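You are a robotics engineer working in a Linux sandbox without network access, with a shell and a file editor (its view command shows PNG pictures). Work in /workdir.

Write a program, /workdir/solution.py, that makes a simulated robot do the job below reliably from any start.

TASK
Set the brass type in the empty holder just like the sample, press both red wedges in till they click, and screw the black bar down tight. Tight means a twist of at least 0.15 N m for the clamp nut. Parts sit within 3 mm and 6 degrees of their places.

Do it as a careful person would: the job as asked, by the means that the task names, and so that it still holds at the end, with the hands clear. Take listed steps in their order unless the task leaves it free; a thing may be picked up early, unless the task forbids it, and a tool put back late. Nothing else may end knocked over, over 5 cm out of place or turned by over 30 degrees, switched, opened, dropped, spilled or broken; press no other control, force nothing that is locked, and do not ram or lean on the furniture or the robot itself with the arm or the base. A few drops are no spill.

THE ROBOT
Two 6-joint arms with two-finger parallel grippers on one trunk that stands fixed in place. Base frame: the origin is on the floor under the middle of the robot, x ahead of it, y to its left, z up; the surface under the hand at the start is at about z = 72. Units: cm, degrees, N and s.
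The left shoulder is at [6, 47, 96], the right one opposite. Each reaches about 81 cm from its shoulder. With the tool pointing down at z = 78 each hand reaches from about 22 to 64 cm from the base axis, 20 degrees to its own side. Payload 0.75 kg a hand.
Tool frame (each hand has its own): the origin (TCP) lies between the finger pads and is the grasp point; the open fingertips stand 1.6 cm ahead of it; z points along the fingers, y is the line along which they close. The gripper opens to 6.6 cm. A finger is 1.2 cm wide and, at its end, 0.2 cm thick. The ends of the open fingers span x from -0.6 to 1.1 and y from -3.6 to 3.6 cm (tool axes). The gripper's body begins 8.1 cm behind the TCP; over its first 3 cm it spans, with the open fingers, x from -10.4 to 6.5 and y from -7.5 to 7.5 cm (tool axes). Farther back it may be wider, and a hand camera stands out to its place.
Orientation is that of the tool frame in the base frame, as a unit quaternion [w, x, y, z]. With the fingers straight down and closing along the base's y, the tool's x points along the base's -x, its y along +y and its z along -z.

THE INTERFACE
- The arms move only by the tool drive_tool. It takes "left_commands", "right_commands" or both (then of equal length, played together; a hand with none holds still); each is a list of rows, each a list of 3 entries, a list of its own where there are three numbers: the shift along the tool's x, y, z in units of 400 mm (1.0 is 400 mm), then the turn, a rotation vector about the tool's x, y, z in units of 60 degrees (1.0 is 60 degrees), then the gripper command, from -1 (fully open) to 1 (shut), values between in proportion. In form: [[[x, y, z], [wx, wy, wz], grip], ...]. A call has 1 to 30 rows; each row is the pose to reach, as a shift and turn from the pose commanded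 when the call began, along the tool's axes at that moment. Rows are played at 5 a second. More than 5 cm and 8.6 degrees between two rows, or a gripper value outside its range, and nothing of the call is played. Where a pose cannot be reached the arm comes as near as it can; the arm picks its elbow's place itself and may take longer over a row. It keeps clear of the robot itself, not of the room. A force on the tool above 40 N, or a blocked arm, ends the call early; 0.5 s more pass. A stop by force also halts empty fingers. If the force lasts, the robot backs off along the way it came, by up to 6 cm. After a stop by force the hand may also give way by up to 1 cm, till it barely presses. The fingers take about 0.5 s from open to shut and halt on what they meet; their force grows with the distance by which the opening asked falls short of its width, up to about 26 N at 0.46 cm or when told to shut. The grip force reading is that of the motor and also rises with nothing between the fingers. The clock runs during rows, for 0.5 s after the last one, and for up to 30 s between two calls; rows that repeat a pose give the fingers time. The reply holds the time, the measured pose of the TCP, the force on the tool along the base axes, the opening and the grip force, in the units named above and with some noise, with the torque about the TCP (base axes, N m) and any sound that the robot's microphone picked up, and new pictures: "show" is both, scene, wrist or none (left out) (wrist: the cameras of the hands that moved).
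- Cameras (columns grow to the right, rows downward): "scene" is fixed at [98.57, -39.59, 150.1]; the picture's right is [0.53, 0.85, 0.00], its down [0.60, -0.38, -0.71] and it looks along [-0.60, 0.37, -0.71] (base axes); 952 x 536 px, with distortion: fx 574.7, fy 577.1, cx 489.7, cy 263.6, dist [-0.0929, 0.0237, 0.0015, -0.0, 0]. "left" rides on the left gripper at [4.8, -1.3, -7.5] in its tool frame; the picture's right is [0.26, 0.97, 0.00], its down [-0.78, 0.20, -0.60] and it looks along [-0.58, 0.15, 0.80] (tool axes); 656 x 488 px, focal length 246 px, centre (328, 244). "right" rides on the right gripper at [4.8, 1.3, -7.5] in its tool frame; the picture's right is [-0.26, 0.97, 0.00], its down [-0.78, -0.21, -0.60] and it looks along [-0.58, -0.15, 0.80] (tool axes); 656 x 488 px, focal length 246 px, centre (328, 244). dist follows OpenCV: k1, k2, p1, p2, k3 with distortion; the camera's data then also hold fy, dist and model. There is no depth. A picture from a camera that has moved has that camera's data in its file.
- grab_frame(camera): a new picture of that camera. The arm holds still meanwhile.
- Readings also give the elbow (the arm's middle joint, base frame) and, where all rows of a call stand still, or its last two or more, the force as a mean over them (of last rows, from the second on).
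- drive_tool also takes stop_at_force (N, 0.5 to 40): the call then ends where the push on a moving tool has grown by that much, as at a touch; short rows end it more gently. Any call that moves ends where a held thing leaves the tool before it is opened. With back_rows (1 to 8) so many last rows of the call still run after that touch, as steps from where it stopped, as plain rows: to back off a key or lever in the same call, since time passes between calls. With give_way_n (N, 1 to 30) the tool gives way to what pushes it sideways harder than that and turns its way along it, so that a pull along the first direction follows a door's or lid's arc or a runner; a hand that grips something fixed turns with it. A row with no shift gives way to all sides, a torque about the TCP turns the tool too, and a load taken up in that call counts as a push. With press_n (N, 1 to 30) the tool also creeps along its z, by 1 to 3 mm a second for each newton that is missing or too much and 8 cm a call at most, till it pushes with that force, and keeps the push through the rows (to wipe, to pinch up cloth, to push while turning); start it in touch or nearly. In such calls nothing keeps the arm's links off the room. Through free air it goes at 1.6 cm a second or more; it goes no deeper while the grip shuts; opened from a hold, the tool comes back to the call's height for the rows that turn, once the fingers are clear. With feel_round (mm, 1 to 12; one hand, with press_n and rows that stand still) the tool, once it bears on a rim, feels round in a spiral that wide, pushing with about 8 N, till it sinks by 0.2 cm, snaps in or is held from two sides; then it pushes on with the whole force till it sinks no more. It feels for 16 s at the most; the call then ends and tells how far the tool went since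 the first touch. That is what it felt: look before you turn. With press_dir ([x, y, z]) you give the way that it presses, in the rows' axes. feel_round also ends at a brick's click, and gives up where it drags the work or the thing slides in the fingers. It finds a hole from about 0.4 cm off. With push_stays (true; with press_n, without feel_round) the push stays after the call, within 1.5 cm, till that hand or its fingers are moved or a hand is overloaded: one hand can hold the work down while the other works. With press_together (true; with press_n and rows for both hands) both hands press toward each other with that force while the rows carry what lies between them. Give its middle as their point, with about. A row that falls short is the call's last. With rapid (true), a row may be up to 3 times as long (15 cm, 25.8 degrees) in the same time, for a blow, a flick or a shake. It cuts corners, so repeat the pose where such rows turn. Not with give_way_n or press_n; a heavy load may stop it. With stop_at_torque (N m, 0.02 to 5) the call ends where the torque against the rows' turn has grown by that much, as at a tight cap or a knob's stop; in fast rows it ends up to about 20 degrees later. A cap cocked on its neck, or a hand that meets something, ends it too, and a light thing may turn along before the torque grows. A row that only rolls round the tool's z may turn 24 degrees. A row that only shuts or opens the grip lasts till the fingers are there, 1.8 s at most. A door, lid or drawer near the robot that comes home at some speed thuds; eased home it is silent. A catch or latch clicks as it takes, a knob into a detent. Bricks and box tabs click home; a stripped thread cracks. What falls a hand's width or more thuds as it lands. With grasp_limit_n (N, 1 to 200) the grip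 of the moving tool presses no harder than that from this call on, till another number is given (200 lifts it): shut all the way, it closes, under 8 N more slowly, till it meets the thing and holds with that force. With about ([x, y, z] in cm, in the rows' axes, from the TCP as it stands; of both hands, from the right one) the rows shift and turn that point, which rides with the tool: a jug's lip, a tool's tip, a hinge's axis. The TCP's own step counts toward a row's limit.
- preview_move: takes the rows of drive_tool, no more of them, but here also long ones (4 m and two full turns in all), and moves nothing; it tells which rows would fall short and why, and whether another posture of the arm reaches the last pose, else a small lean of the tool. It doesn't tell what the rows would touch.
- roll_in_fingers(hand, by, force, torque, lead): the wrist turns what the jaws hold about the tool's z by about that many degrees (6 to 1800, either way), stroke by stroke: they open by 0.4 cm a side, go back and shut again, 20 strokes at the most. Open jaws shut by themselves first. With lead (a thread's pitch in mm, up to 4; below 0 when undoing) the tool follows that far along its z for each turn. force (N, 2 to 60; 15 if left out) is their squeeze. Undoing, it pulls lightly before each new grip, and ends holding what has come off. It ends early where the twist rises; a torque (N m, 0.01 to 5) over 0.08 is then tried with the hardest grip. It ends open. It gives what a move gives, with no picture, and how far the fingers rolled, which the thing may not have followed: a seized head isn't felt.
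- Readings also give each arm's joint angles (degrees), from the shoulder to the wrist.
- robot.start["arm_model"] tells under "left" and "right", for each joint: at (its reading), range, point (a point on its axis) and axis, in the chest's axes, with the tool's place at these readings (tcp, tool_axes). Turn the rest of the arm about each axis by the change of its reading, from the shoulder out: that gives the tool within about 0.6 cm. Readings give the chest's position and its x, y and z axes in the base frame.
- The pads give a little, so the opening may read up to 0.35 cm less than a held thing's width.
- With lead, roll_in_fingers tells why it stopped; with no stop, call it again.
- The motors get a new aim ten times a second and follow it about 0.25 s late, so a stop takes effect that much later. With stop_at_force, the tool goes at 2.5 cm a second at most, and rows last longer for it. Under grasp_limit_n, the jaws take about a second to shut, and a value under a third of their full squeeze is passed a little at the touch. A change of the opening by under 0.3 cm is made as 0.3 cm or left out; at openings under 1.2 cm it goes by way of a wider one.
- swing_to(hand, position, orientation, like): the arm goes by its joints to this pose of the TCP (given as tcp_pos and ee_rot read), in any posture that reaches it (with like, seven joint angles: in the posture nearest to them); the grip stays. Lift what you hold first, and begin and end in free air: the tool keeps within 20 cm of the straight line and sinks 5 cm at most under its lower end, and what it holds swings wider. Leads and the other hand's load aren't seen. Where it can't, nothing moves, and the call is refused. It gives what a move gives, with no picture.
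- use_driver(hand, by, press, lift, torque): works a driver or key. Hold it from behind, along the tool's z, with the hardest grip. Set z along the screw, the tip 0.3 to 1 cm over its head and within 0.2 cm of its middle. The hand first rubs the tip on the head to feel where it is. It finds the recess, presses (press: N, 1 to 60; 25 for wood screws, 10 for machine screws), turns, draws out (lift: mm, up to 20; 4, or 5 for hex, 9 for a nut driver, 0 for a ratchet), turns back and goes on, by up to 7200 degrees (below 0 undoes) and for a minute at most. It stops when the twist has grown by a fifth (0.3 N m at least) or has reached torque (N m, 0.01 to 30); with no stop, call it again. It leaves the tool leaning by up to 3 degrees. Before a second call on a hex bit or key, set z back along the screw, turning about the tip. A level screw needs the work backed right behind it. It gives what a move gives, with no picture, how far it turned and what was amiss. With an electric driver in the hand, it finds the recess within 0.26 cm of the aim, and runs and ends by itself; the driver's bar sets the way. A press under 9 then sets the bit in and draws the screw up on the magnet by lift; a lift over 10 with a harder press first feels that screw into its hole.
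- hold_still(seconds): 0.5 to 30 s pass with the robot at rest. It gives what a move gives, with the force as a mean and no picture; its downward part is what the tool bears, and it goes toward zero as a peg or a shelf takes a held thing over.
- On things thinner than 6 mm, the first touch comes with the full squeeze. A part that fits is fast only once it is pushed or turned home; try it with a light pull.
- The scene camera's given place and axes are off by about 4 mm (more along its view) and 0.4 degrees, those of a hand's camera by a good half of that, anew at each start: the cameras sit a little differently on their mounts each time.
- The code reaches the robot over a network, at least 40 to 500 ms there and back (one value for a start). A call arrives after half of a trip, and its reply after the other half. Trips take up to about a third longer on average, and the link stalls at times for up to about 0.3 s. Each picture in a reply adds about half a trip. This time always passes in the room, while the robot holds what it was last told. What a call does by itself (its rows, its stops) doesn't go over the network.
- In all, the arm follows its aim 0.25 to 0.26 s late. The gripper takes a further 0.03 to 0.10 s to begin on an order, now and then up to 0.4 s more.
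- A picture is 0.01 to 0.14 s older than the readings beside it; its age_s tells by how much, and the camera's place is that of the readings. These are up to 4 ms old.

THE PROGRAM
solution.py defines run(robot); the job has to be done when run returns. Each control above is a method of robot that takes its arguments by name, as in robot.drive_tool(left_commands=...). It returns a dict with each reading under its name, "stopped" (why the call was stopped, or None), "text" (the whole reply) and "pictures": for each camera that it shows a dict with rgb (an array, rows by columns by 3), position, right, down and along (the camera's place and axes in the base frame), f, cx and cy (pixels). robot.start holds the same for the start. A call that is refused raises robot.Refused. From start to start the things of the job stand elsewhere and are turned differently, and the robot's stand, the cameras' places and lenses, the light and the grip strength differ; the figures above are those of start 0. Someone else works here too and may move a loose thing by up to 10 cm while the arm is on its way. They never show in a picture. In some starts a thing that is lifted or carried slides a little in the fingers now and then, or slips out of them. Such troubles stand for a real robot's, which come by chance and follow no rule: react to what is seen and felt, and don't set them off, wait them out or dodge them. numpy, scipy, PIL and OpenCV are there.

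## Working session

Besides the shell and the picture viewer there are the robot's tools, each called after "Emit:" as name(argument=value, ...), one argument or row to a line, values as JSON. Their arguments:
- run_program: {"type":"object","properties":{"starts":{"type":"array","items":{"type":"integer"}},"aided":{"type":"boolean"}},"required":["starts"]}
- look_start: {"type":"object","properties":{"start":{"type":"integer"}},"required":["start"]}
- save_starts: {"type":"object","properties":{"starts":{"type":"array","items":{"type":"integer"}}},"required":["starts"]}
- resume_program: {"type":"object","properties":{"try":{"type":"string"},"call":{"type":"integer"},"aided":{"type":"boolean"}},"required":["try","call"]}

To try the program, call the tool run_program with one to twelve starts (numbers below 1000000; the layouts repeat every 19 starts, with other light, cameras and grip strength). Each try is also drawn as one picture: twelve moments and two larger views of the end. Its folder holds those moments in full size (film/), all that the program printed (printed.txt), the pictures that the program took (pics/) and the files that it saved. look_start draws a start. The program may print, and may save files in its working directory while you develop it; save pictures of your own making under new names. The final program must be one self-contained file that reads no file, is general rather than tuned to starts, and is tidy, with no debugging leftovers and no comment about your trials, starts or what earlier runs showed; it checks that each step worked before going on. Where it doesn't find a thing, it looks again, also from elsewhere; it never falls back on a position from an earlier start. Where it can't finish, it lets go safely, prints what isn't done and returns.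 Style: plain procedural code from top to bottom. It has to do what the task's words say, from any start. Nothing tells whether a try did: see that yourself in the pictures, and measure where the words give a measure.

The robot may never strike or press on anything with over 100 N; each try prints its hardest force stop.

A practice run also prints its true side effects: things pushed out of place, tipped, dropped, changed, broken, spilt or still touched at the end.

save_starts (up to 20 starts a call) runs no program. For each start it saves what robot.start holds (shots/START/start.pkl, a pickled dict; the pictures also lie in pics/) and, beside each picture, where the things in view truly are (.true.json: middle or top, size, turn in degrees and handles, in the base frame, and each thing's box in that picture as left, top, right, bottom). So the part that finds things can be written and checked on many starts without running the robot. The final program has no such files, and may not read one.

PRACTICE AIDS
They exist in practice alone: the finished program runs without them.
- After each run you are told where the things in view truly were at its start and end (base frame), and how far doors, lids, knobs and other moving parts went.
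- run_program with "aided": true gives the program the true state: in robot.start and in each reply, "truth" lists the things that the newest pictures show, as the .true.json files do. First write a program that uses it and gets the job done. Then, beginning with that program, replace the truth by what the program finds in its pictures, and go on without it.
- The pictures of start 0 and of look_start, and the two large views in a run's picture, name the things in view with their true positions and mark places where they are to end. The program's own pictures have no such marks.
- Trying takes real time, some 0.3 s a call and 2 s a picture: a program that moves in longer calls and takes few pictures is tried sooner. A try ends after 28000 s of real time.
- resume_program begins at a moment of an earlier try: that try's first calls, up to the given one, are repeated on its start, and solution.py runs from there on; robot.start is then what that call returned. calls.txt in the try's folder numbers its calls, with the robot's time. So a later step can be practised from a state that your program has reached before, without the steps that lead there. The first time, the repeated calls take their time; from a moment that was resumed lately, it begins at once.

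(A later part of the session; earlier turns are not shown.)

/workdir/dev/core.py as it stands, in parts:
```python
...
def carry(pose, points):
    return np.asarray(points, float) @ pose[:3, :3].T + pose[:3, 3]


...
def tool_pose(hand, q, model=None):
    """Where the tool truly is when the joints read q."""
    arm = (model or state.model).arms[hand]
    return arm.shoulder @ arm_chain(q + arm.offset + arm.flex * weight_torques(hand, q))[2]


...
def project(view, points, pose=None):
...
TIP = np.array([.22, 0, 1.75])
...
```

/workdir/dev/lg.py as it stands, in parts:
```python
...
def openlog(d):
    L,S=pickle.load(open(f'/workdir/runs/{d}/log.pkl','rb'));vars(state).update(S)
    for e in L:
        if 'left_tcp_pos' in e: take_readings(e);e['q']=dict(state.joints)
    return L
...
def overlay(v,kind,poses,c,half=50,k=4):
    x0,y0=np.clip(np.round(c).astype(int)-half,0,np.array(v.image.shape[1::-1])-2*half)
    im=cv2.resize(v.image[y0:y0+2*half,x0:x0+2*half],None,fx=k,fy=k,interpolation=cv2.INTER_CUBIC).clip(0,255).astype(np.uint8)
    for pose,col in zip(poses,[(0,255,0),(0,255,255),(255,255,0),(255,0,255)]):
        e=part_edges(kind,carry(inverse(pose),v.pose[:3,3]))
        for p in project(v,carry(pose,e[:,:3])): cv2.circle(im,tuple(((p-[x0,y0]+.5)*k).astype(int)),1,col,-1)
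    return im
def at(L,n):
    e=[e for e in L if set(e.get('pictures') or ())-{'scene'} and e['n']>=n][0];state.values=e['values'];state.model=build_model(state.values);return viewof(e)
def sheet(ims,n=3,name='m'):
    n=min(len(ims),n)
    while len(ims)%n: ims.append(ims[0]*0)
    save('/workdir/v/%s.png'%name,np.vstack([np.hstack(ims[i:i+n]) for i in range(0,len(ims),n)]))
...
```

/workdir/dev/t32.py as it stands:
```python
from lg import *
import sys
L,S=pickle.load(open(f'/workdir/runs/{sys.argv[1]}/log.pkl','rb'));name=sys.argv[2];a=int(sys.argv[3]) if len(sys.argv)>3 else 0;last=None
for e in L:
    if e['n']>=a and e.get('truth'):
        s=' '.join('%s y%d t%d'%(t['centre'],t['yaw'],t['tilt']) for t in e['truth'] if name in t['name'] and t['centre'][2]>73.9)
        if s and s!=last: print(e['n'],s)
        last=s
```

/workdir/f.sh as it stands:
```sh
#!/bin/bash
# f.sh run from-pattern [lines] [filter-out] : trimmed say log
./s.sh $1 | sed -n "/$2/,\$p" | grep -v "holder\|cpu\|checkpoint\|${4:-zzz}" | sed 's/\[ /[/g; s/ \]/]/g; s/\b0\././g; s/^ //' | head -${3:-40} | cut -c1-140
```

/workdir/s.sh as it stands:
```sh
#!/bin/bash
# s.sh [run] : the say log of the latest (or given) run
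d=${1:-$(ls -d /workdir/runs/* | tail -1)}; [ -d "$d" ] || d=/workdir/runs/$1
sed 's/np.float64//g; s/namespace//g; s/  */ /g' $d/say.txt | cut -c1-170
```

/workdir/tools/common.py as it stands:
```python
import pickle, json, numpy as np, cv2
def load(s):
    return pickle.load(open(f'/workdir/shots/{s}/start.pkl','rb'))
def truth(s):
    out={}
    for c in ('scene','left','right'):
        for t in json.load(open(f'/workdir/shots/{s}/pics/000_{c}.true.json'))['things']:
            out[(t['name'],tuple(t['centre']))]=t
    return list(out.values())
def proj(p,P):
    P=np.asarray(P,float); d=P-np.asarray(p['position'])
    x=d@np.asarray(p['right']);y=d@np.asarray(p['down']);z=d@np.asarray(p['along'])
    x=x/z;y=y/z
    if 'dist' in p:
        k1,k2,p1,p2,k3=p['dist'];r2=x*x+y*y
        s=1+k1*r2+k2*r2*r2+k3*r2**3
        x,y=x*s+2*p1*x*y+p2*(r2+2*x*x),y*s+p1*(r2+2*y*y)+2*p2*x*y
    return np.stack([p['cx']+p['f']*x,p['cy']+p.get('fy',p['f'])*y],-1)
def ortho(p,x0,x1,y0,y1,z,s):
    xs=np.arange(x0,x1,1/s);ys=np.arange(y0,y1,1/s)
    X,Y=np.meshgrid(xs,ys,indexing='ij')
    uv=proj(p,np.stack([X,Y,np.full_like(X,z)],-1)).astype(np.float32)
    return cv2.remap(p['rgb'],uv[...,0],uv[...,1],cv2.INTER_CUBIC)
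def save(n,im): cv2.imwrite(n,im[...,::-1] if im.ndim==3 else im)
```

View /workdir/v/m.png

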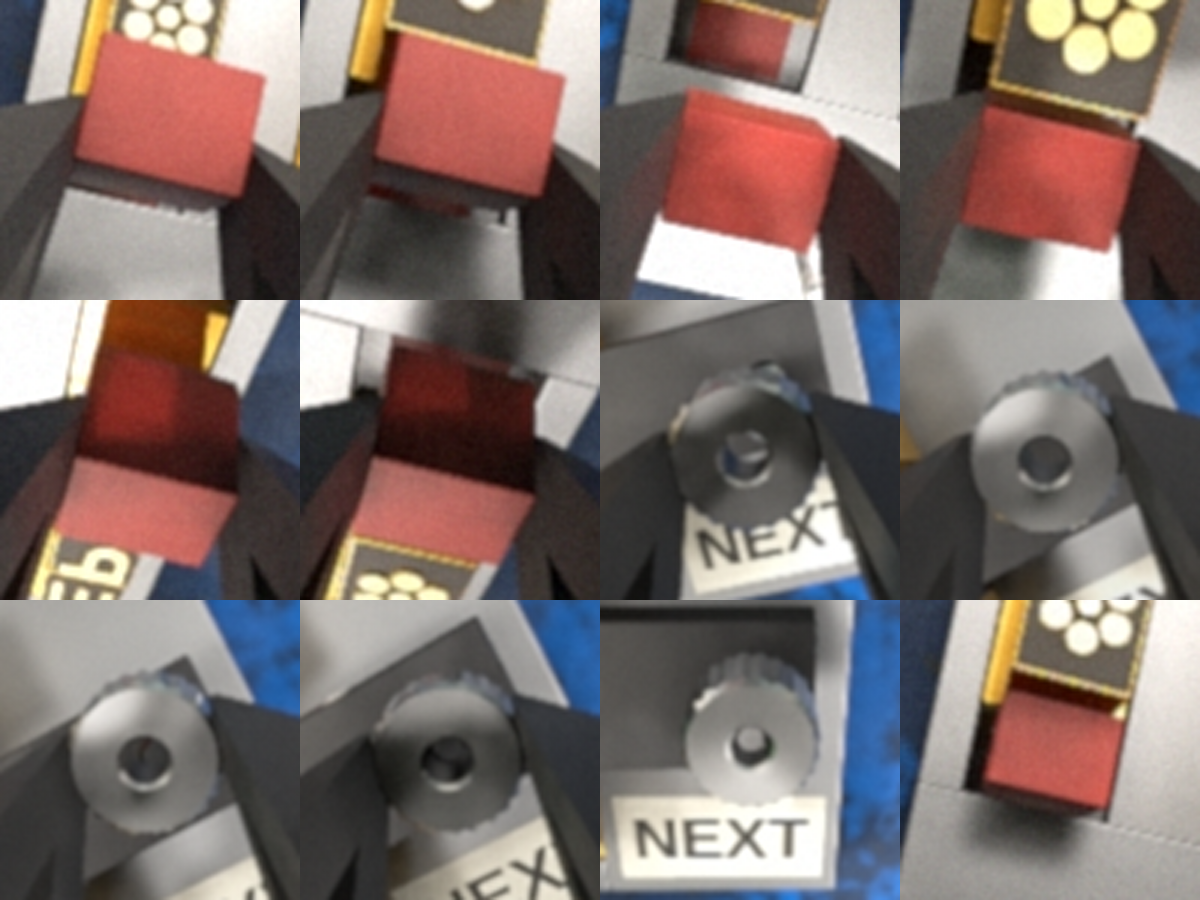

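```bash
cd /workdir && ./f.sh 031_start9 "STEP 2" 46 "settled\|missing"; echo; ./f.sh 031_start14 "STEP 3" 50 "settled\|missing\|options"
```

```text
18 39.9 STEP 2 setting the K
18 39.9 plan K left 5.84 [-3.57 33.87 . .02 -.03 16.41] tilt 22.53 w 2.0 [-13. 2. . . . -75.]
26 64.4 in hand K .92 1.92 [-.03 -.03 .1 .13 -.46 -.22]
29 70.1 plan K right 2.02 [-12.96 1.99 . . . -75.] tilt 30.0 w 2.0 False
37 88.0 in hand K .94 1.92 [.03 .05 .01 .05 .6 .01]
37 88.0 way 2 (yaw=(-90.0), lean=-16, start=(-5.3100000000000005), rest=np.int64(-5), short=0) 1.57
39 92.0 down [-.08 .08 .02 -.27 -.3 .33] 1.92 63.97
40 94.0 slid [-.04 .02 -.01 .12 .04 -.04]
45 99.8 inspected K [.17 .02 .02 .3 -3.77 .52] 1.0 .04
45 99.8 STEP 3 setting the E
45 99.8 plan E right 6.05 [-11.29 12.89 -. .03 -.02 -72.95] tilt 45.04 w 1.8 False
53 115.8 in hand E .61 1.71 [.06 -.09 .42 1.49 9.83 1.16]
53 115.8 way 33 (yaw=(-90.0), lean=16, start=(-2.6356036265176783), rest=np.int64(0), short=(1.3243963734823212)) 5.55
55 120.0 down [.49 -.51 .35 .01 -.4 -.46] 1.71 57.58
60 126.4 inspected E [.59 -.16 .46 -.03 -17.36 .72] .29 .19
60 126.4 TROUBLE the E does not stand flat in its row
64 133.6 plan E left 8.25 [1.44 33.94 -. -.01 -.06 177.41] tilt 22.46 w 1.8 [-13. 2. . -. -. -165.]
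72 152.8 in hand E .64 1.71 [-.06 .01 .2 -.56 .37 -1.15]
75 159.2 plan E right 4.51 [-12.99 2.04 . -. -. -165.] tilt 22.5 w 2.0 False
85 188.0 in hand E .74 1.92 [-.02 -.02 .03 -.21 -.55 -.03]
85 188.0 way 4 (yaw=(-90.0), lean=-16, start=(-3.3356036265176785), rest=np.int64(-9), short=0) 2.64
87 192.4 down [.4 2.11 3.25 2.43 -2.89 .83] 1.92 62.35
88 195.2 slid [.3 2.11 3.27 2.33 -2.68 1.12]
92 199.4 inspected E [.49 -.05 .4 1.84 -16.88 6.25] .47 .45
92 199.4 TROUBLE the E does not stand flat in its row
135 312.6 plan E right 17.3 [3.06 -3.29 . -. . -86.2] tilt 32.43 w 2.0 [-13. -8. . . . -45.]
137 320.2 not there .21
193 485.8 TROUBLE not to be found: E
253 670.9 TROUBLE not to be found: E
257 679.5 plan E right 17.52 [2.45 -1.88 . .01 -.01 -85.67] tilt 32.02 w 2.0 [-13. -8. . . . -45.]
260 691.4 not there .29
316 849.6 TROUBLE not to be found: E
345 940.3 plan E right 17.9 [2.24 -3.18 . .02 .01 -85.2] tilt 20.24 w 2.0 [-13. -8. . . . 150.]
348 955.2 not there .32
354 969.7 plan E right 17.23 [1.98 -2.78 . .01 -. -87.03] tilt 31.26 w 2.0 [-13. -8. . . . -45.]
366 996.4 in hand E .23 1.92 [.18 -.1 -.01 -.93 9.79 -1.11]
366 996.4 TROUBLE the E is not in the hand as it should be

66 155.6 STEP 3 setting the E
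66 155.6 plan E right 10.33 [-6.45 -8.44 -. .01 .06 -147.43] tilt 29.99 w 2.69 False
75 172.4 in hand E .64 2.58 [-.04 .28 .01 -.52 .35 -.28]
75 172.4 way 11 (yaw=(-90.0), lean=-16, start=(-2.57028659288917), rest=np.int64(-5), short=(1.3897134071108295)) 6.4
77 176.2 down [-.06 -.09 .03 -.24 -.03 -.21] 2.58 61.25
82 182.6 inspected E [.03 . -.05 .33 -.13 .14] .94 .16
82 182.6 finger right 7.11 tilt 52.5 [48.27 64.32 57.87 -71.27 27.83 -119.51]
88 196.9 shoved [-.04 -.32 -.55]
92 202.0 inspected E [.07 .03 -.03 .12 -.56 .66] .93 .13
92 202.0 STEP 4 setting the E
92 202.0 plan E left 14.05 [-14.02 2.73 .01 .02 -.05 -150.85] tilt 7.54 w 1.8 [-13. 6. . -. -. -105.]
105 228.3 in hand E .67 1.73 [-.04 .02 -.07 -.11 -1.16 .47]
108 233.7 plan E right 10.65 [-12.56 5.81 . -. -. -105.] tilt 30.0 w 2.69 False
118 252.3 TROUBLE stopped in row 5 (right hand): the held thing left the tool; the commanded pose is now the measured one
122 258.0 plan E right 10.64 [-13.03 5.97 -. -.06 .14 -106.41] tilt 29.94 w 2.69 False
133 275.8 in hand E .74 2.58 [-. .29 -.04 .14 .26 -.15]
133 275.8 way 11 (yaw=(-90.0), lean=-16, start=(-.8325321333774045), rest=np.int64(-9), short=(1.3274678666225956)) 7.28
135 279.6 down [-.03 -.02 -.01 -.12 -.21 -.13] 2.58 64.46
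140 285.8 inspected E [.04 .21 -.06 -.04 -.27 -.09] .92 .15
140 285.8 finger left 7.38 tilt 52.5 [-43.95 63.34 59.35 62.75 13.67 -131.87]
147 303.3 shoved [.35 -.03 .26]
151 309.1 inspected E [-.2 .02 .14 -.1 .93 .34] .85 .16
151 309.1 STEP 5 setting the P
151 309.1 plan P left 10.68 [-12.44 40.82 -. -.01 .03 -82.49] tilt 37.47 w 2.76 False
159 324.2 in hand P .66 2.65 [-.02 .01 -.04 .6 -.27 .06]
159 324.2 way 11 (yaw=(-90.0), lean=-16, start=(1.0112339016035998), rest=np.int64(-9), short=(1.3212339016036003)) 7.36
161 328.1 down [-.02 -.3 -.01 .09 .19 -.2] 2.65 65.53
166 334.5 inspected P [-.67 .09 .34 1.62 2.46 4.04] .4 .45
166 334.5 TROUBLE the P does not stand flat in its row
171 344.2 plan P left 28.09 [3.18 .46 . .01 . -87.27] tilt 48.69 w 1.9 [-13. 6. . -. -. -150.]
173 348.9 not there .25
173 348.9 plan P left 28.71 [2.65 .1 . -. -. -84.85] tilt 48.41 w 2.0 [-13. 6. . . . -30.]
175 355.3 not there .35
177 361.4 plan P left 25.66 [3.13 .56 . . -. -88.99] tilt 47.51 w 1.9 [-13. 6. . . . -45.]
179 370.3 not there .28
181 375.7 plan P left 26.65 [3. .22 . -. -. -90.95] tilt 48.5 w 1.9 [-13. 6. . -. -. -150.]
184 387.8 not there .43
184 387.8 plan P left 27.27 [2.7 .09 . . -. -90.48] tilt 48.42 w 1.9 [-13. 6. . -. -. -150.]
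186 391.1 not there .42
186 391.1 plan P left 27.2 [2.7 .1 . -.02 .01 -91.17] tilt 48.75 w 1.9 [-13. 6. . -. -. -150.]
188 394.4 not there .41
188 394.4 plan P left 33.91 [2.71 .04 . -.01 -. -88.07] tilt 52.35 w 2.76 [-13. 6. . . . -30.]
191 402.7 not there .35
193 406.1 plan P right 28.61 [3.18 -.33 . -. -.01 -89.33] tilt 42.31 w 2.0 [-11. 1. . -. -. -135.]
196 416.9 not there .0
198 423.1 plan P left 24.3 [2.97 .88 . . .01 -90.01] tilt 47.21 w 1.9 [-13. 6. . -. -. -150.]
201 438.4 not there .24
201 438.4 plan P left 26.88 [2.7 .11 . -.01 .01 -91.16] tilt 48.36 w 1.9 [-13. 6. . -. -. -150.]
203 441.8 not there .32
203 441.8 plan P left 33.69 [2.77 .1 . . -.01 -87.17] tilt 52.41 w 2.76 [-13. 6. . . . -30.]
```

```bash
cd /workdir/dev;  python t32.py 031_start9 "letter e" 48 | head -14 | tr '\n' ';' ; echo; python t32.py 031_start14 "letter p" 155 | head -8| tr '\n' ';'; echo;  python t32.py 031_start14 "letter e" 108 | head -4| tr '\n' ';'; cat > t37.py <<'E'
from lg import *
core.say=lambda *a:None
ims=[]
L=openlog('031_start9')
for n,p in ((53,None),(60,(2.54,-2.6,3)),(92,(2.54,-3,3))):
    v=at(L,n);ims.append(overlay(v,'wedge',[],project(v,carry(tool_pose(v.hand,v.joints),TIP) if p is None else np.array(p)),66,3))
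L=openlog('031_start14')
for n,p in ((133,None),(159,None),(166,(2.54,1,3))):
    v=at(L,n);ims.append(overlay(v,'wedge',[],project(v,carry(tool_pose(v.hand,v.joints),TIP) if p is None else np.array(p)),66,3))
sheet(ims,3)
E
python t37.py
```

```text
50 [46.0, 6.5, 78.8] y-74 t3;51 [45.7, 6.3, 78.7] y-74 t4;52 [59.6, -8.7, 79.9] y-90 t18;54 [59.7, -8.4, 76.3] y-88 t8;55 [60.3, -9.1, 75.5] y-89 t3;56 [60.2, -9.1, 75.5] y-89 t3;57 [60.0, -9.1, 75.2] y-89 t18;70 [59.0, 28.0, 79.3] y177 t1 [60.0, -9.1, 75.2] y-89 t18;71 [44.4, -4.1, 79.7] y-165 t0 [60.0, -9.1, 75.2] y-89 t18;73 [60.0, -9.1, 75.2] y-89 t18;82 [44.3, -4.3, 79.2] y-166 t1 [60.0, -9.1, 75.2] y-89 t18;83 [57.4, -7.3, 81.6] y-37 t37 [60.0, -9.1, 75.2] y-89 t18;84 [60.2, -9.4, 80.0] y-89 t16 [60.0, -9.1, 75.2] y-89 t18;86 [60.5, -8.2, 78.8] y-93 t18 [60.0, -8.8, 75.3] y-91 t19;
157 [45.2, 39.9, 79.4] y-82 t0;158 [60.4, -0.2, 80.1] y-90 t16;160 [60.6, -0.1, 75.6] y-90 t16;161 [59.8, -0.3, 75.0] y-90 t9;162 [59.9, -0.4, 75.1] y-90 t8;163 [60.0, -0.5, 74.9] y-91 t0;350 [60.0, -0.4, 74.9] y-93 t1;351 [60.0, -0.4, 74.9] y-93 t2;
108 [60.1, -4.9, 74.9] y-90 t0;131 [60.1, -4.9, 74.9] y-90 t0 [44.3, 5.0, 79.3] y-106 t1;132 [60.1, -4.9, 74.9] y-90 t0 [60.2, -1.9, 80.1] y-91 t16;134 [60.1, -4.9, 74.9] y-90 t0 [60.3, -1.8, 75.9] y-90 t16;
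```

View /workdir/v/m.png

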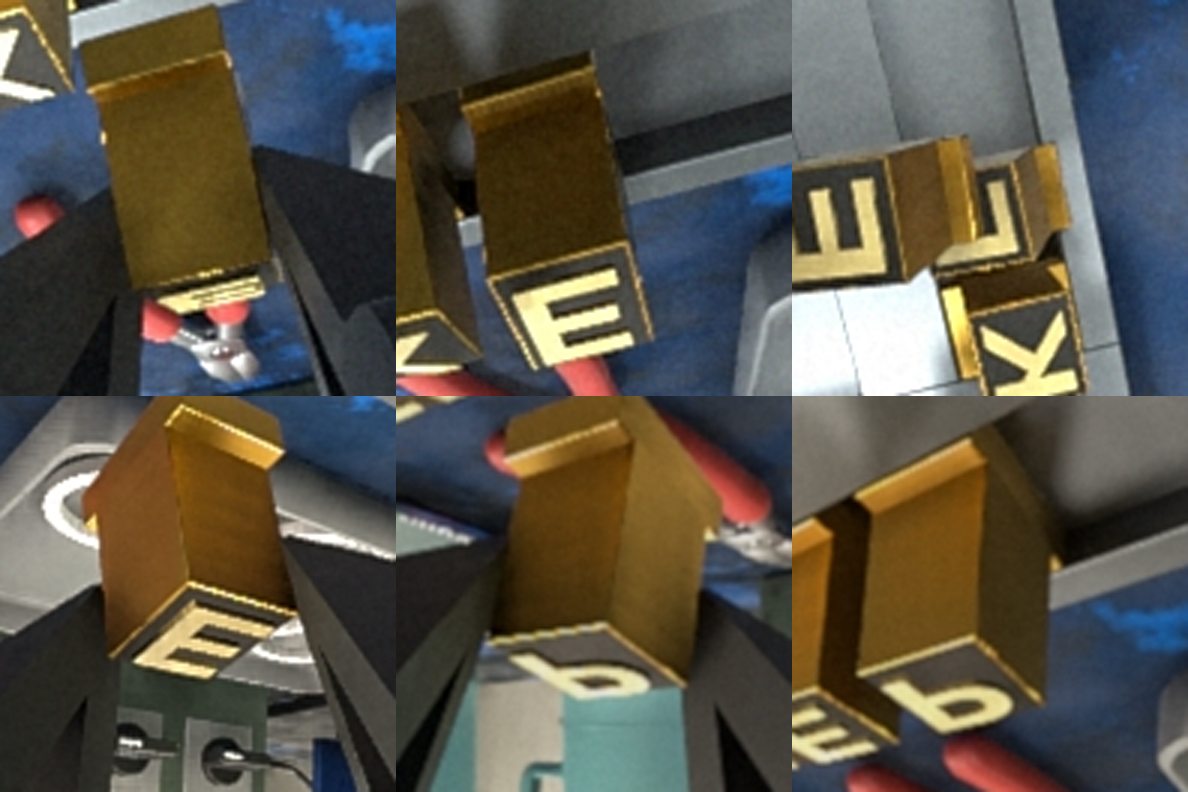

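```bash
cd /workdir && for r in 031_start6 031_start0 030_start1 030_start5; do echo $r; ./s.sh $r | sed '/STEP 13/q' | grep "STEP\|TROUBLE\|not there\|REFUSED" | cut -c1-90 | awk '/STEP/{printf "%s:%d ",$4,$2; next}{print "\n"$0}'; echo; done;  ./s.sh 031_start6 | grep -c missing; for r in runs/03[01]*; do ./s.sh $r | grep "in hand [A-Zf]" ; done | awk '{s=$6; if (s<0.6) print}' | cut -c1-110 | head -20
```

```text
031_start6
0:2 1:81 2:81 3:119 
 62 147.7 TROUBLE the E does not stand flat in its row

 69 166.4 not there 0.41

 73 176.9 not there 0.47
4:206 5:239 6:273 7:298 8:327 9:355 10:383 11:412 
 215 439.6 TROUBLE the M does not stand flat in its row

 221 455.9 not there 0.53

 225 465.3 not there 0.54

 229 474.9 not there 0.33

 231 478.8 not there 0.51

 235 489.9 not there 0.31

 239 500.9 not there 0.32

 243 512.3 not there 0.31

 247 521.5 not there 0.54

 251 530.5 not there 0.51

 255 539.2 not there 0.47

 259 547.8 not there 0.53

 263 557.0 not there 0.53

 267 567.2 not there 0.33

 271 576.4 not there 0.54

 275 586.4 not there 0.54

 279 596.2 not there 0.54

 281 600.0 TROUBLE the M could not be picked up

 285 608.1 not there 0.28

 287 612.1 not there 0.53

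 291 621.6 not there 0.53

 295 632.5 not there 0.33

 299 641.9 not there 0.52

 303 650.7 not there 0.54

 307 659.9 not there 0.54

 311 668.5 not there 0.54

 313 672.4 not there 0.5

 317 681.9 not there 0.33

 319 686.2 not there 0.54

 323 695.2 not there 0.5

 327 705.3 not there 0.29

 331 714.9 not there 0.5

 335 725.3 not there 0.51

 339 734.2 not there 0.5

 341 738.2 TROUBLE the M could not be picked up

 345 746.2 not there 0.52

 349 755.8 not there 0.54

 353 764.9 not there 0.54

 357 774.6 not there 0.52

 361 783.7 not there 0.54

 365 792.6 not there 0.53

 369 803.3 not there 0.34

 373 812.8 not there 0.54

 377 825.0 not there 0.26

 379 829.1 not there 0.51

 383 839.8 not there 0.54

 387 850.5 not there 0.35

 391 859.7 not there 0.5

 395 869.4 not there 0.54

 399 878.4 not there 0.54

 403 887.6 not there 0.21

 405 891.9 TROUBLE the M could not be picked up

 409 899.9 not there 0.54

 413 909.5 not there 0.54

 417 918.6 not there 0.54

 421 930.8 not there 0.23

 423 935.0 not there 0.51

 427 944.3 not there 0.24

 429 948.1 not there 0.54

 433 957.3 not there 0.51

 435 961.4 not there 0.53

 439 970.5 not there 0.31

 441 974.8 not there 0.54

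 445 984.0 not there 0.51

 449 992.9 not there 0.54

 453 1001.5 not there 0.51

 457 1011.1 not there 0.22

 461 1020.5 not there 0.54

 461 1020.5 TROUBLE the M could not be picked up

 465 1027.0 not there 0.54

 469 1036.6 not there 0.23

 471 1040.7 not there 0.54
12:1073 13:1102 
031_start0
0:2 1:49 2:80 
 51 116.3 not there 0.34
3:139 4:188 5:229 6:273 7:299 8:328 9:353 10:382 
 206 385.4 not there 0.19
11:439 12:467 13:498 
030_start1
0:3 1:50 2:50 3:95 4:133 5:165 6:238 7:282 8:315 
 133 327.2 not there 0.22
9:361 10:400 11:437 12:469 13:506 
030_start5
0:2 1:57 2:57 
 26 67.7 not there 0.04

 40 107.4 not there 0.36
3:133 4:172 5:220 6:254 7:314 8:350 9:387 10:416 11:447 12:479 
 226 485.2 not there 0.48
13:514 
190
 202 491.9 in hand flower 0.59 1.95 [-0.06 0.04 0.04 0.19 1.14 -0.6 ]
 60 135.4 in hand E 0.34 2.58 [-0.27 0.01 -0.14 -2.04 0.14 0.28]
 81 191.6 in hand E 0.31 1.74 [-0.1 -0.02 0.09 -0.27 0.83 0.01]
 74 156.3 in hand E 0.54 1.75 [-0.09 0.25 0.12 1.46 0.52 -0.32]
 55 137.5 in hand E 0.44 1.72 [-0.01 -0.04 -0.03 -1.72 0.55 -0.53]
 130 286.4 in hand S 0.58 1.93 [-0.04 -0.02 0.02 -0.06 -0.26 0.11]
 482 1061.2 in hand M 0.5 1.95 [ 0.34 0.02 -0.97 -0.16 0.14 0.64]
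 366 996.4 in hand E 0.23 1.92 [ 0.18 -0.1 -0.01 -0.93 9.79 -1.11]
```

```bash
cd /workdir && ls src dev && wc -l src/* && cat src/10* src/20*
```

```text
dev:
core.py
e1.py
e10.py
e2.py
e3.py
e4.py
e5.py
e6.py
e7.py
e8.py
e9.py
full.py
harness.py
layouts.py
lg.py
mock.py
show.py
t1.py
t10.py
t11.py
t12.py
t13.py
t14.py
t15.py
t16.py
t17.py
t18.py
t19.py
t2.py
t20.py
t21.py
t22.py
t23.py
t24.py
t25.py
t26.py
t27.py
t28.py
t29.py
t3.py
t30.py
t31.py
t32.py
t33.py
t34.py
t35.py
t36.py
t37.py
t4.py
t5.py
t6.py
t7.py
t8.py
t9.py

src:
10_geometry.py
20_arm.py
30_camera.py
40_calibrate.py
50_parts.py
60_moves.py
70_grasp.py
80_rows.py
90_clamp.py
95_job.py
   77 src/10_geometry.py
  161 src/20_arm.py
  161 src/30_camera.py
  191 src/40_calibrate.py
  265 src/50_parts.py
  227 src/60_moves.py
  391 src/70_grasp.py
  179 src/80_rows.py
  130 src/90_clamp.py
   88 src/95_job.py
 1870 total
"""Sets the brass type like the sample, wedges both rows and screws the bar down.

Lengths are in cm and angles in degrees. Poses are 4 x 4 matrices in the holder's frame: its origin
lies on the table under the holder's middle, y runs along the channels toward the wedges, z is up.
"""
import functools
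import itertools
from collections import Counter
from types import SimpleNamespace as Record

import cv2
import numpy as np
from scipy.spatial.transform import Rotation

state = Record()


class Trouble(Exception):
    """A step did not work out."""


# ---------------------------------------------------------------- poses

def frame(place=(0, 0, 0), axes=np.eye(3)):
    place, axes = np.asarray(place, float), np.asarray(axes, float)
    pose = np.zeros(np.broadcast_shapes(place.shape[:-1], axes.shape[:-2]) + (4, 4))
    pose[..., :3, :3], pose[..., :3, 3], pose[..., 3, 3] = axes, place, 1
    return pose


def shift(x=0., y=0., z=0.):
    return frame(np.stack(np.broadcast_arrays(x, y, z), -1))


def turn(axis, degrees):
    angle = np.radians(degrees)
    pose = np.zeros(np.shape(angle) + (4, 4))
    i, j = (axis + 1) % 3, (axis + 2) % 3
    pose[..., axis, axis] = pose[..., 3, 3] = 1
    pose[..., i, i] = pose[..., j, j] = np.cos(angle)
    pose[..., j, i] = np.sin(angle)
    pose[..., i, j] = -np.sin(angle)
    return pose


def inverse(pose):
    axes = np.swapaxes(pose[..., :3, :3], -1, -2)
    return frame(-(axes @ pose[..., :3, 3:])[..., 0], axes)


def carry(pose, points):
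    return np.asarray(points, float) @ pose[:3, :3].T + pose[:3, 3]


def nudged(pose, step):
    """The pose shifted by step[:3] and turned about its own origin by step[3:], in fixed axes."""
    step = np.array(step, float)
    axes = Rotation.from_rotvec(step[..., 3:], degrees=True).as_matrix() @ pose[..., :3, :3]
    return frame(pose[..., :3, 3] + step[..., :3], axes)


def gap(start, end):
    """The step that nudges start into end."""
    axes = end[..., :3, :3] @ np.swapaxes(start[..., :3, :3], -1, -2)
    return np.concatenate([end[..., :3, 3] - start[..., :3, 3],
                           Rotation.from_matrix(axes).as_rotvec(degrees=True)], -1)


def size(vector):
    return np.linalg.norm(vector, axis=-1)


def slopes(function, count):
    """A function's value at zero and its derivatives there, along a new last axis."""
    value = function(np.zeros(count))
    return value, np.stack([(function(1e-4 * unit) - value) / 1e-4 for unit in np.eye(count)], -1)


# ---------------------------------------------------------------- the arms

HANDS = ("left", "right")
SHOULDER = {"left": shift(6, 47, 96), "right": shift(6, -47, 96)}
JOINT_SIGN = {"left": np.array([-1, 1, 1, -1, 1, -1.]), "right": np.ones(6)}
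UPPER_ARM, FOREARM, HAND_LENGTH, ELBOW_OFFSET = 30.594, 30.0, 19.974, 11.31
JOINT_LOW = np.array([-120, -95, 22, -120, 8, -171.])
JOINT_HIGH = np.array([120, 67.3, 160, 120, 122, 171.])
HIGHEST_AIM = np.array([175, 66.6, 175, 175, 125, 174])
FULL_OPENING = 6.6
MASSES = np.array([1.0, 1.2, 0.45, -0.02])
SAG = np.array([0, .125, .08, .3, .3, 0])
FRICTION = np.array([.25, .65, .4, .15, .15, .25])
COMPLIANCE = np.array([.77, .17, .24, .9, .4, 3.3])


def arm_chain(q):
    """Joint axes, a point on each and the tool's pose, all from the shoulder."""
    q = np.asarray(q, float)
    waist = turn(2, q[..., 0])
    upper = waist @ turn(1, q[..., 1] + ELBOW_OFFSET - 90)
    fore = waist @ turn(1, q[..., 1] + q[..., 2] - 90)
    rolled = fore @ turn(0, q[..., 3])
    hand = rolled @ turn(1, q[..., 4])
    elbow = UPPER_ARM * upper[..., :3, 0]
    wrist = elbow + FOREARM * fore[..., :3, 0]
    axes = [waist[..., :3, 2], waist[..., :3, 1], waist[..., :3, 1], fore[..., :3, 0], rolled[..., :3, 1],
            hand[..., :3, 0]]
    tool = frame(wrist + HAND_LENGTH * hand[..., :3, 0], (hand @ turn(0, q[..., 5]) @ turn(1, 90))[..., :3, :3])
    return np.stack(axes, -2), np.stack([0 * elbow, 0 * elbow, elbow, wrist, wrist, wrist], -2), tool


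def arm_angles(tool):
    """Joint angles for a tool pose given from the shoulder; NaN where it is out of reach."""
    wrist = tool[..., :3, 3] - HAND_LENGTH * tool[..., :3, 2]
    span = size(wrist)
    pitch = np.arctan2(size(wrist[..., :2]), wrist[..., 2])
    with np.errstate(invalid="ignore"):
        upper = np.degrees(pitch - np.arccos((UPPER_ARM**2 + span**2 - FOREARM**2) / (2 * UPPER_ARM * span)))
        fore = np.degrees(pitch + np.arccos((FOREARM**2 + span**2 - UPPER_ARM**2) / (2 * FOREARM * span)))
    waist = np.degrees(np.arctan2(wrist[..., 1], wrist[..., 0]))
    m = turn(1, 90 - fore) @ turn(2, -waist) @ tool @ turn(1, -90)
    last = np.degrees([np.arctan2(m[..., 1, 0], -m[..., 2, 0]), np.arccos(np.clip(m[..., 0, 0], -1, 1)),
                       np.arctan2(m[..., 0, 1], m[..., 0, 2])])
    return np.stack([waist, upper - ELBOW_OFFSET, fore - upper + ELBOW_OFFSET, *last], -1)


def weight_levers(q):
    """Torque (N m) on each joint from 1 kg at the elbow, the wrist, the TCP and 1 m beside the TCP."""
    axes, pivots, tool = arm_chain(q)
    points = np.stack([pivots[..., 2, :], pivots[..., 3, :], tool[..., :3, 3]], -2)
    arms = points[..., None, :, :] - pivots[..., :, None, :]
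    arms[..., 3:, 0, :] = 0
    arms = np.concatenate([arms, 100 * tool[..., None, None, :3, 0] + 0 * arms[..., :1, :]], -2)
    return .0981 * (arms[..., 0] * axes[..., None, 1] - arms[..., 1] * axes[..., None, 0])


def weight_torques(hand, q):
    return weight_levers(q) @ (MASSES + [0, 0, state.load[hand], 0])


def jacobian(q, point):
    """Motion (cm, degrees) of a point fixed in the tool, per degree of each joint, in base axes."""
    axes, pivots, tool = arm_chain(q)
    return np.vstack([np.radians(np.cross(axes, carry(tool, point) - pivots)).T, axes.T])


def tool_pose(hand, q, model=None):
    """Where the tool truly is when the joints read q."""
    arm = (model or state.model).arms[hand]
    return arm.shoulder @ arm_chain(q + arm.offset + arm.flex * weight_torques(hand, q))[2]


def joints_for(hand, tool):
    """What the joints read when the tool truly has this pose."""
    arm = state.model.arms[hand]
    q = arm_angles(inverse(arm.shoulder) @ tool) - arm.offset
    return q - arm.flex * weight_torques(hand, q - arm.flex * weight_torques(hand, q))


def joint_room(q):
    """Degrees left to the nearest joint limit, the shoulder's counted thrice; negative where out of reach."""
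    return np.nan_to_num((np.minimum(q - JOINT_LOW, JOINT_HIGH - q) * [1, 3, 1, 1, 1, 1]).min(-1), nan=-99)


def take_readings(reply):
    state.reply = reply
    for hand in HANDS:
        q = np.delete(reply[hand + "_joint angles"], 2) * JOINT_SIGN[hand]
        w, x, y, z = reply[hand + "_ee_rot"]
        read = frame(reply[hand + "_tcp_pos"], Rotation.from_quat([x, y, z, w]).as_matrix())
        miss = gap(SHOULDER[hand] @ arm_chain(q)[2], read)
        weights = np.array([100, 100, 100, 15, 15, 15.])
        slope = jacobian(q, (0, 0, 0)) * weights[:, None]
        state.joints[hand] = q + np.linalg.solve(slope.T @ slope + 900 * np.eye(6), slope.T @ (miss * weights))
        state.opening[hand] = reply[hand + "_width"]


def play(hand, aims, **options):
    """Sends joint aims to an arm, one a row. Tells whether they were played without a stop on torque."""
    poses, last = [], state.aim[hand]
    for aim in np.minimum(aims, HIGHEST_AIM):
        step = gap(*arm_chain([last, aim])[2])
        count = int(max(size(step[:3]) / 4.8, size(step[3:]) / 8.3)) + 1
        poses += list(np.linspace(last, aim, count + 1)[1:])
        last = aim
    for first in range(0, len(poses), 30):
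        part = np.array(poses[first:first + 30])
        steps = gap(np.eye(4), inverse(arm_chain(state.aim[hand])[2]) @ arm_chain(part)[2])
        grip = float(np.clip(1 - 2 * state.asked[hand] / FULL_OPENING, -1, 1))
        rows = [[(step[:3] / 40).tolist(), (step[3:] / 60).tolist(), grip] for step in steps]
        reply = state.robot.drive_tool(**{hand + "_commands": rows}, **options)
        take_readings(reply)
        state.aim[hand] = part[-1]
        state.heard += str(reply.get("heard", ""))
        if reply["stopped"] or "out of reach" in reply["text"]:
            reset_aim(hand)
            if "torque grew" not in str(reply["stopped"]):
                raise Trouble(reply["stopped"] or "a pose is out of reach")
            return False
    return True


def reset_aim(hand):
    """Makes the robot's commanded pose a known one again, without moving the arm."""
    q = state.joints[hand]
    state.aim[hand] = q - SAG * weight_torques(hand, q)
    pose = SHOULDER[hand] @ arm_chain(state.aim[hand])[2]
    orientation = np.roll(Rotation.from_matrix(pose[:3, :3]).as_quat(), 1)
    try:
        take_readings(state.robot.swing_to(hand=hand, position=pose[:3, 3].tolist(), orientation=orientation.tolist()))
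    except state.robot.Refused as refusal:
        say('REFUSED', str(refusal)[:150])  # DEV
        state.aim[hand] = q


def aims_for(hand, path):
    """Aims that lead the soft joints along a path of readings, against sag and friction."""
    sag, last = SAG * weight_torques(hand, path), state.joints[hand]
    lead = np.clip((state.aim[hand] - last + sag[0]) / FRICTION, -1, 1)
    aims = []
    for q, down in zip(path, sag):
        lead = np.clip(lead + (q - last) / .03, -1, 1)
        aims.append(q - down + lead * FRICTION)
        last = q
    return np.array(aims)


def follow(hand, corners, speed=20., rest=1, **options):
    """Moves through joint readings at a speed (cm/s), easing in and out."""
    corners = np.vstack([state.joints[hand], corners])
    fine = np.vstack([np.linspace(a, b, 8, endpoint=False) for a, b in zip(corners, corners[1:])] + [corners[-1]])
    tools = arm_chain(fine)[2]
    steps = gap(tools[:-1], tools[1:])
    rows = np.r_[0, np.cumsum(np.maximum(size(steps[:, :3]) * 5 / speed, size(steps[:, 3:]) / 7.6) + 1e-6)]
    count = int(rows[-1] + 2)
    pace = np.cumsum(np.minimum(1, np.minimum(np.arange(1, count + 1) / 2, np.arange(count, 0, -1) / 3)))
    path = np.stack([np.interp(pace / pace[-1] * rows[-1], rows, column) for column in fine.T], -1)
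    aims = aims_for(hand, path)
    return play(hand, list(aims) + [aims[-1]] * rest, **options)
```

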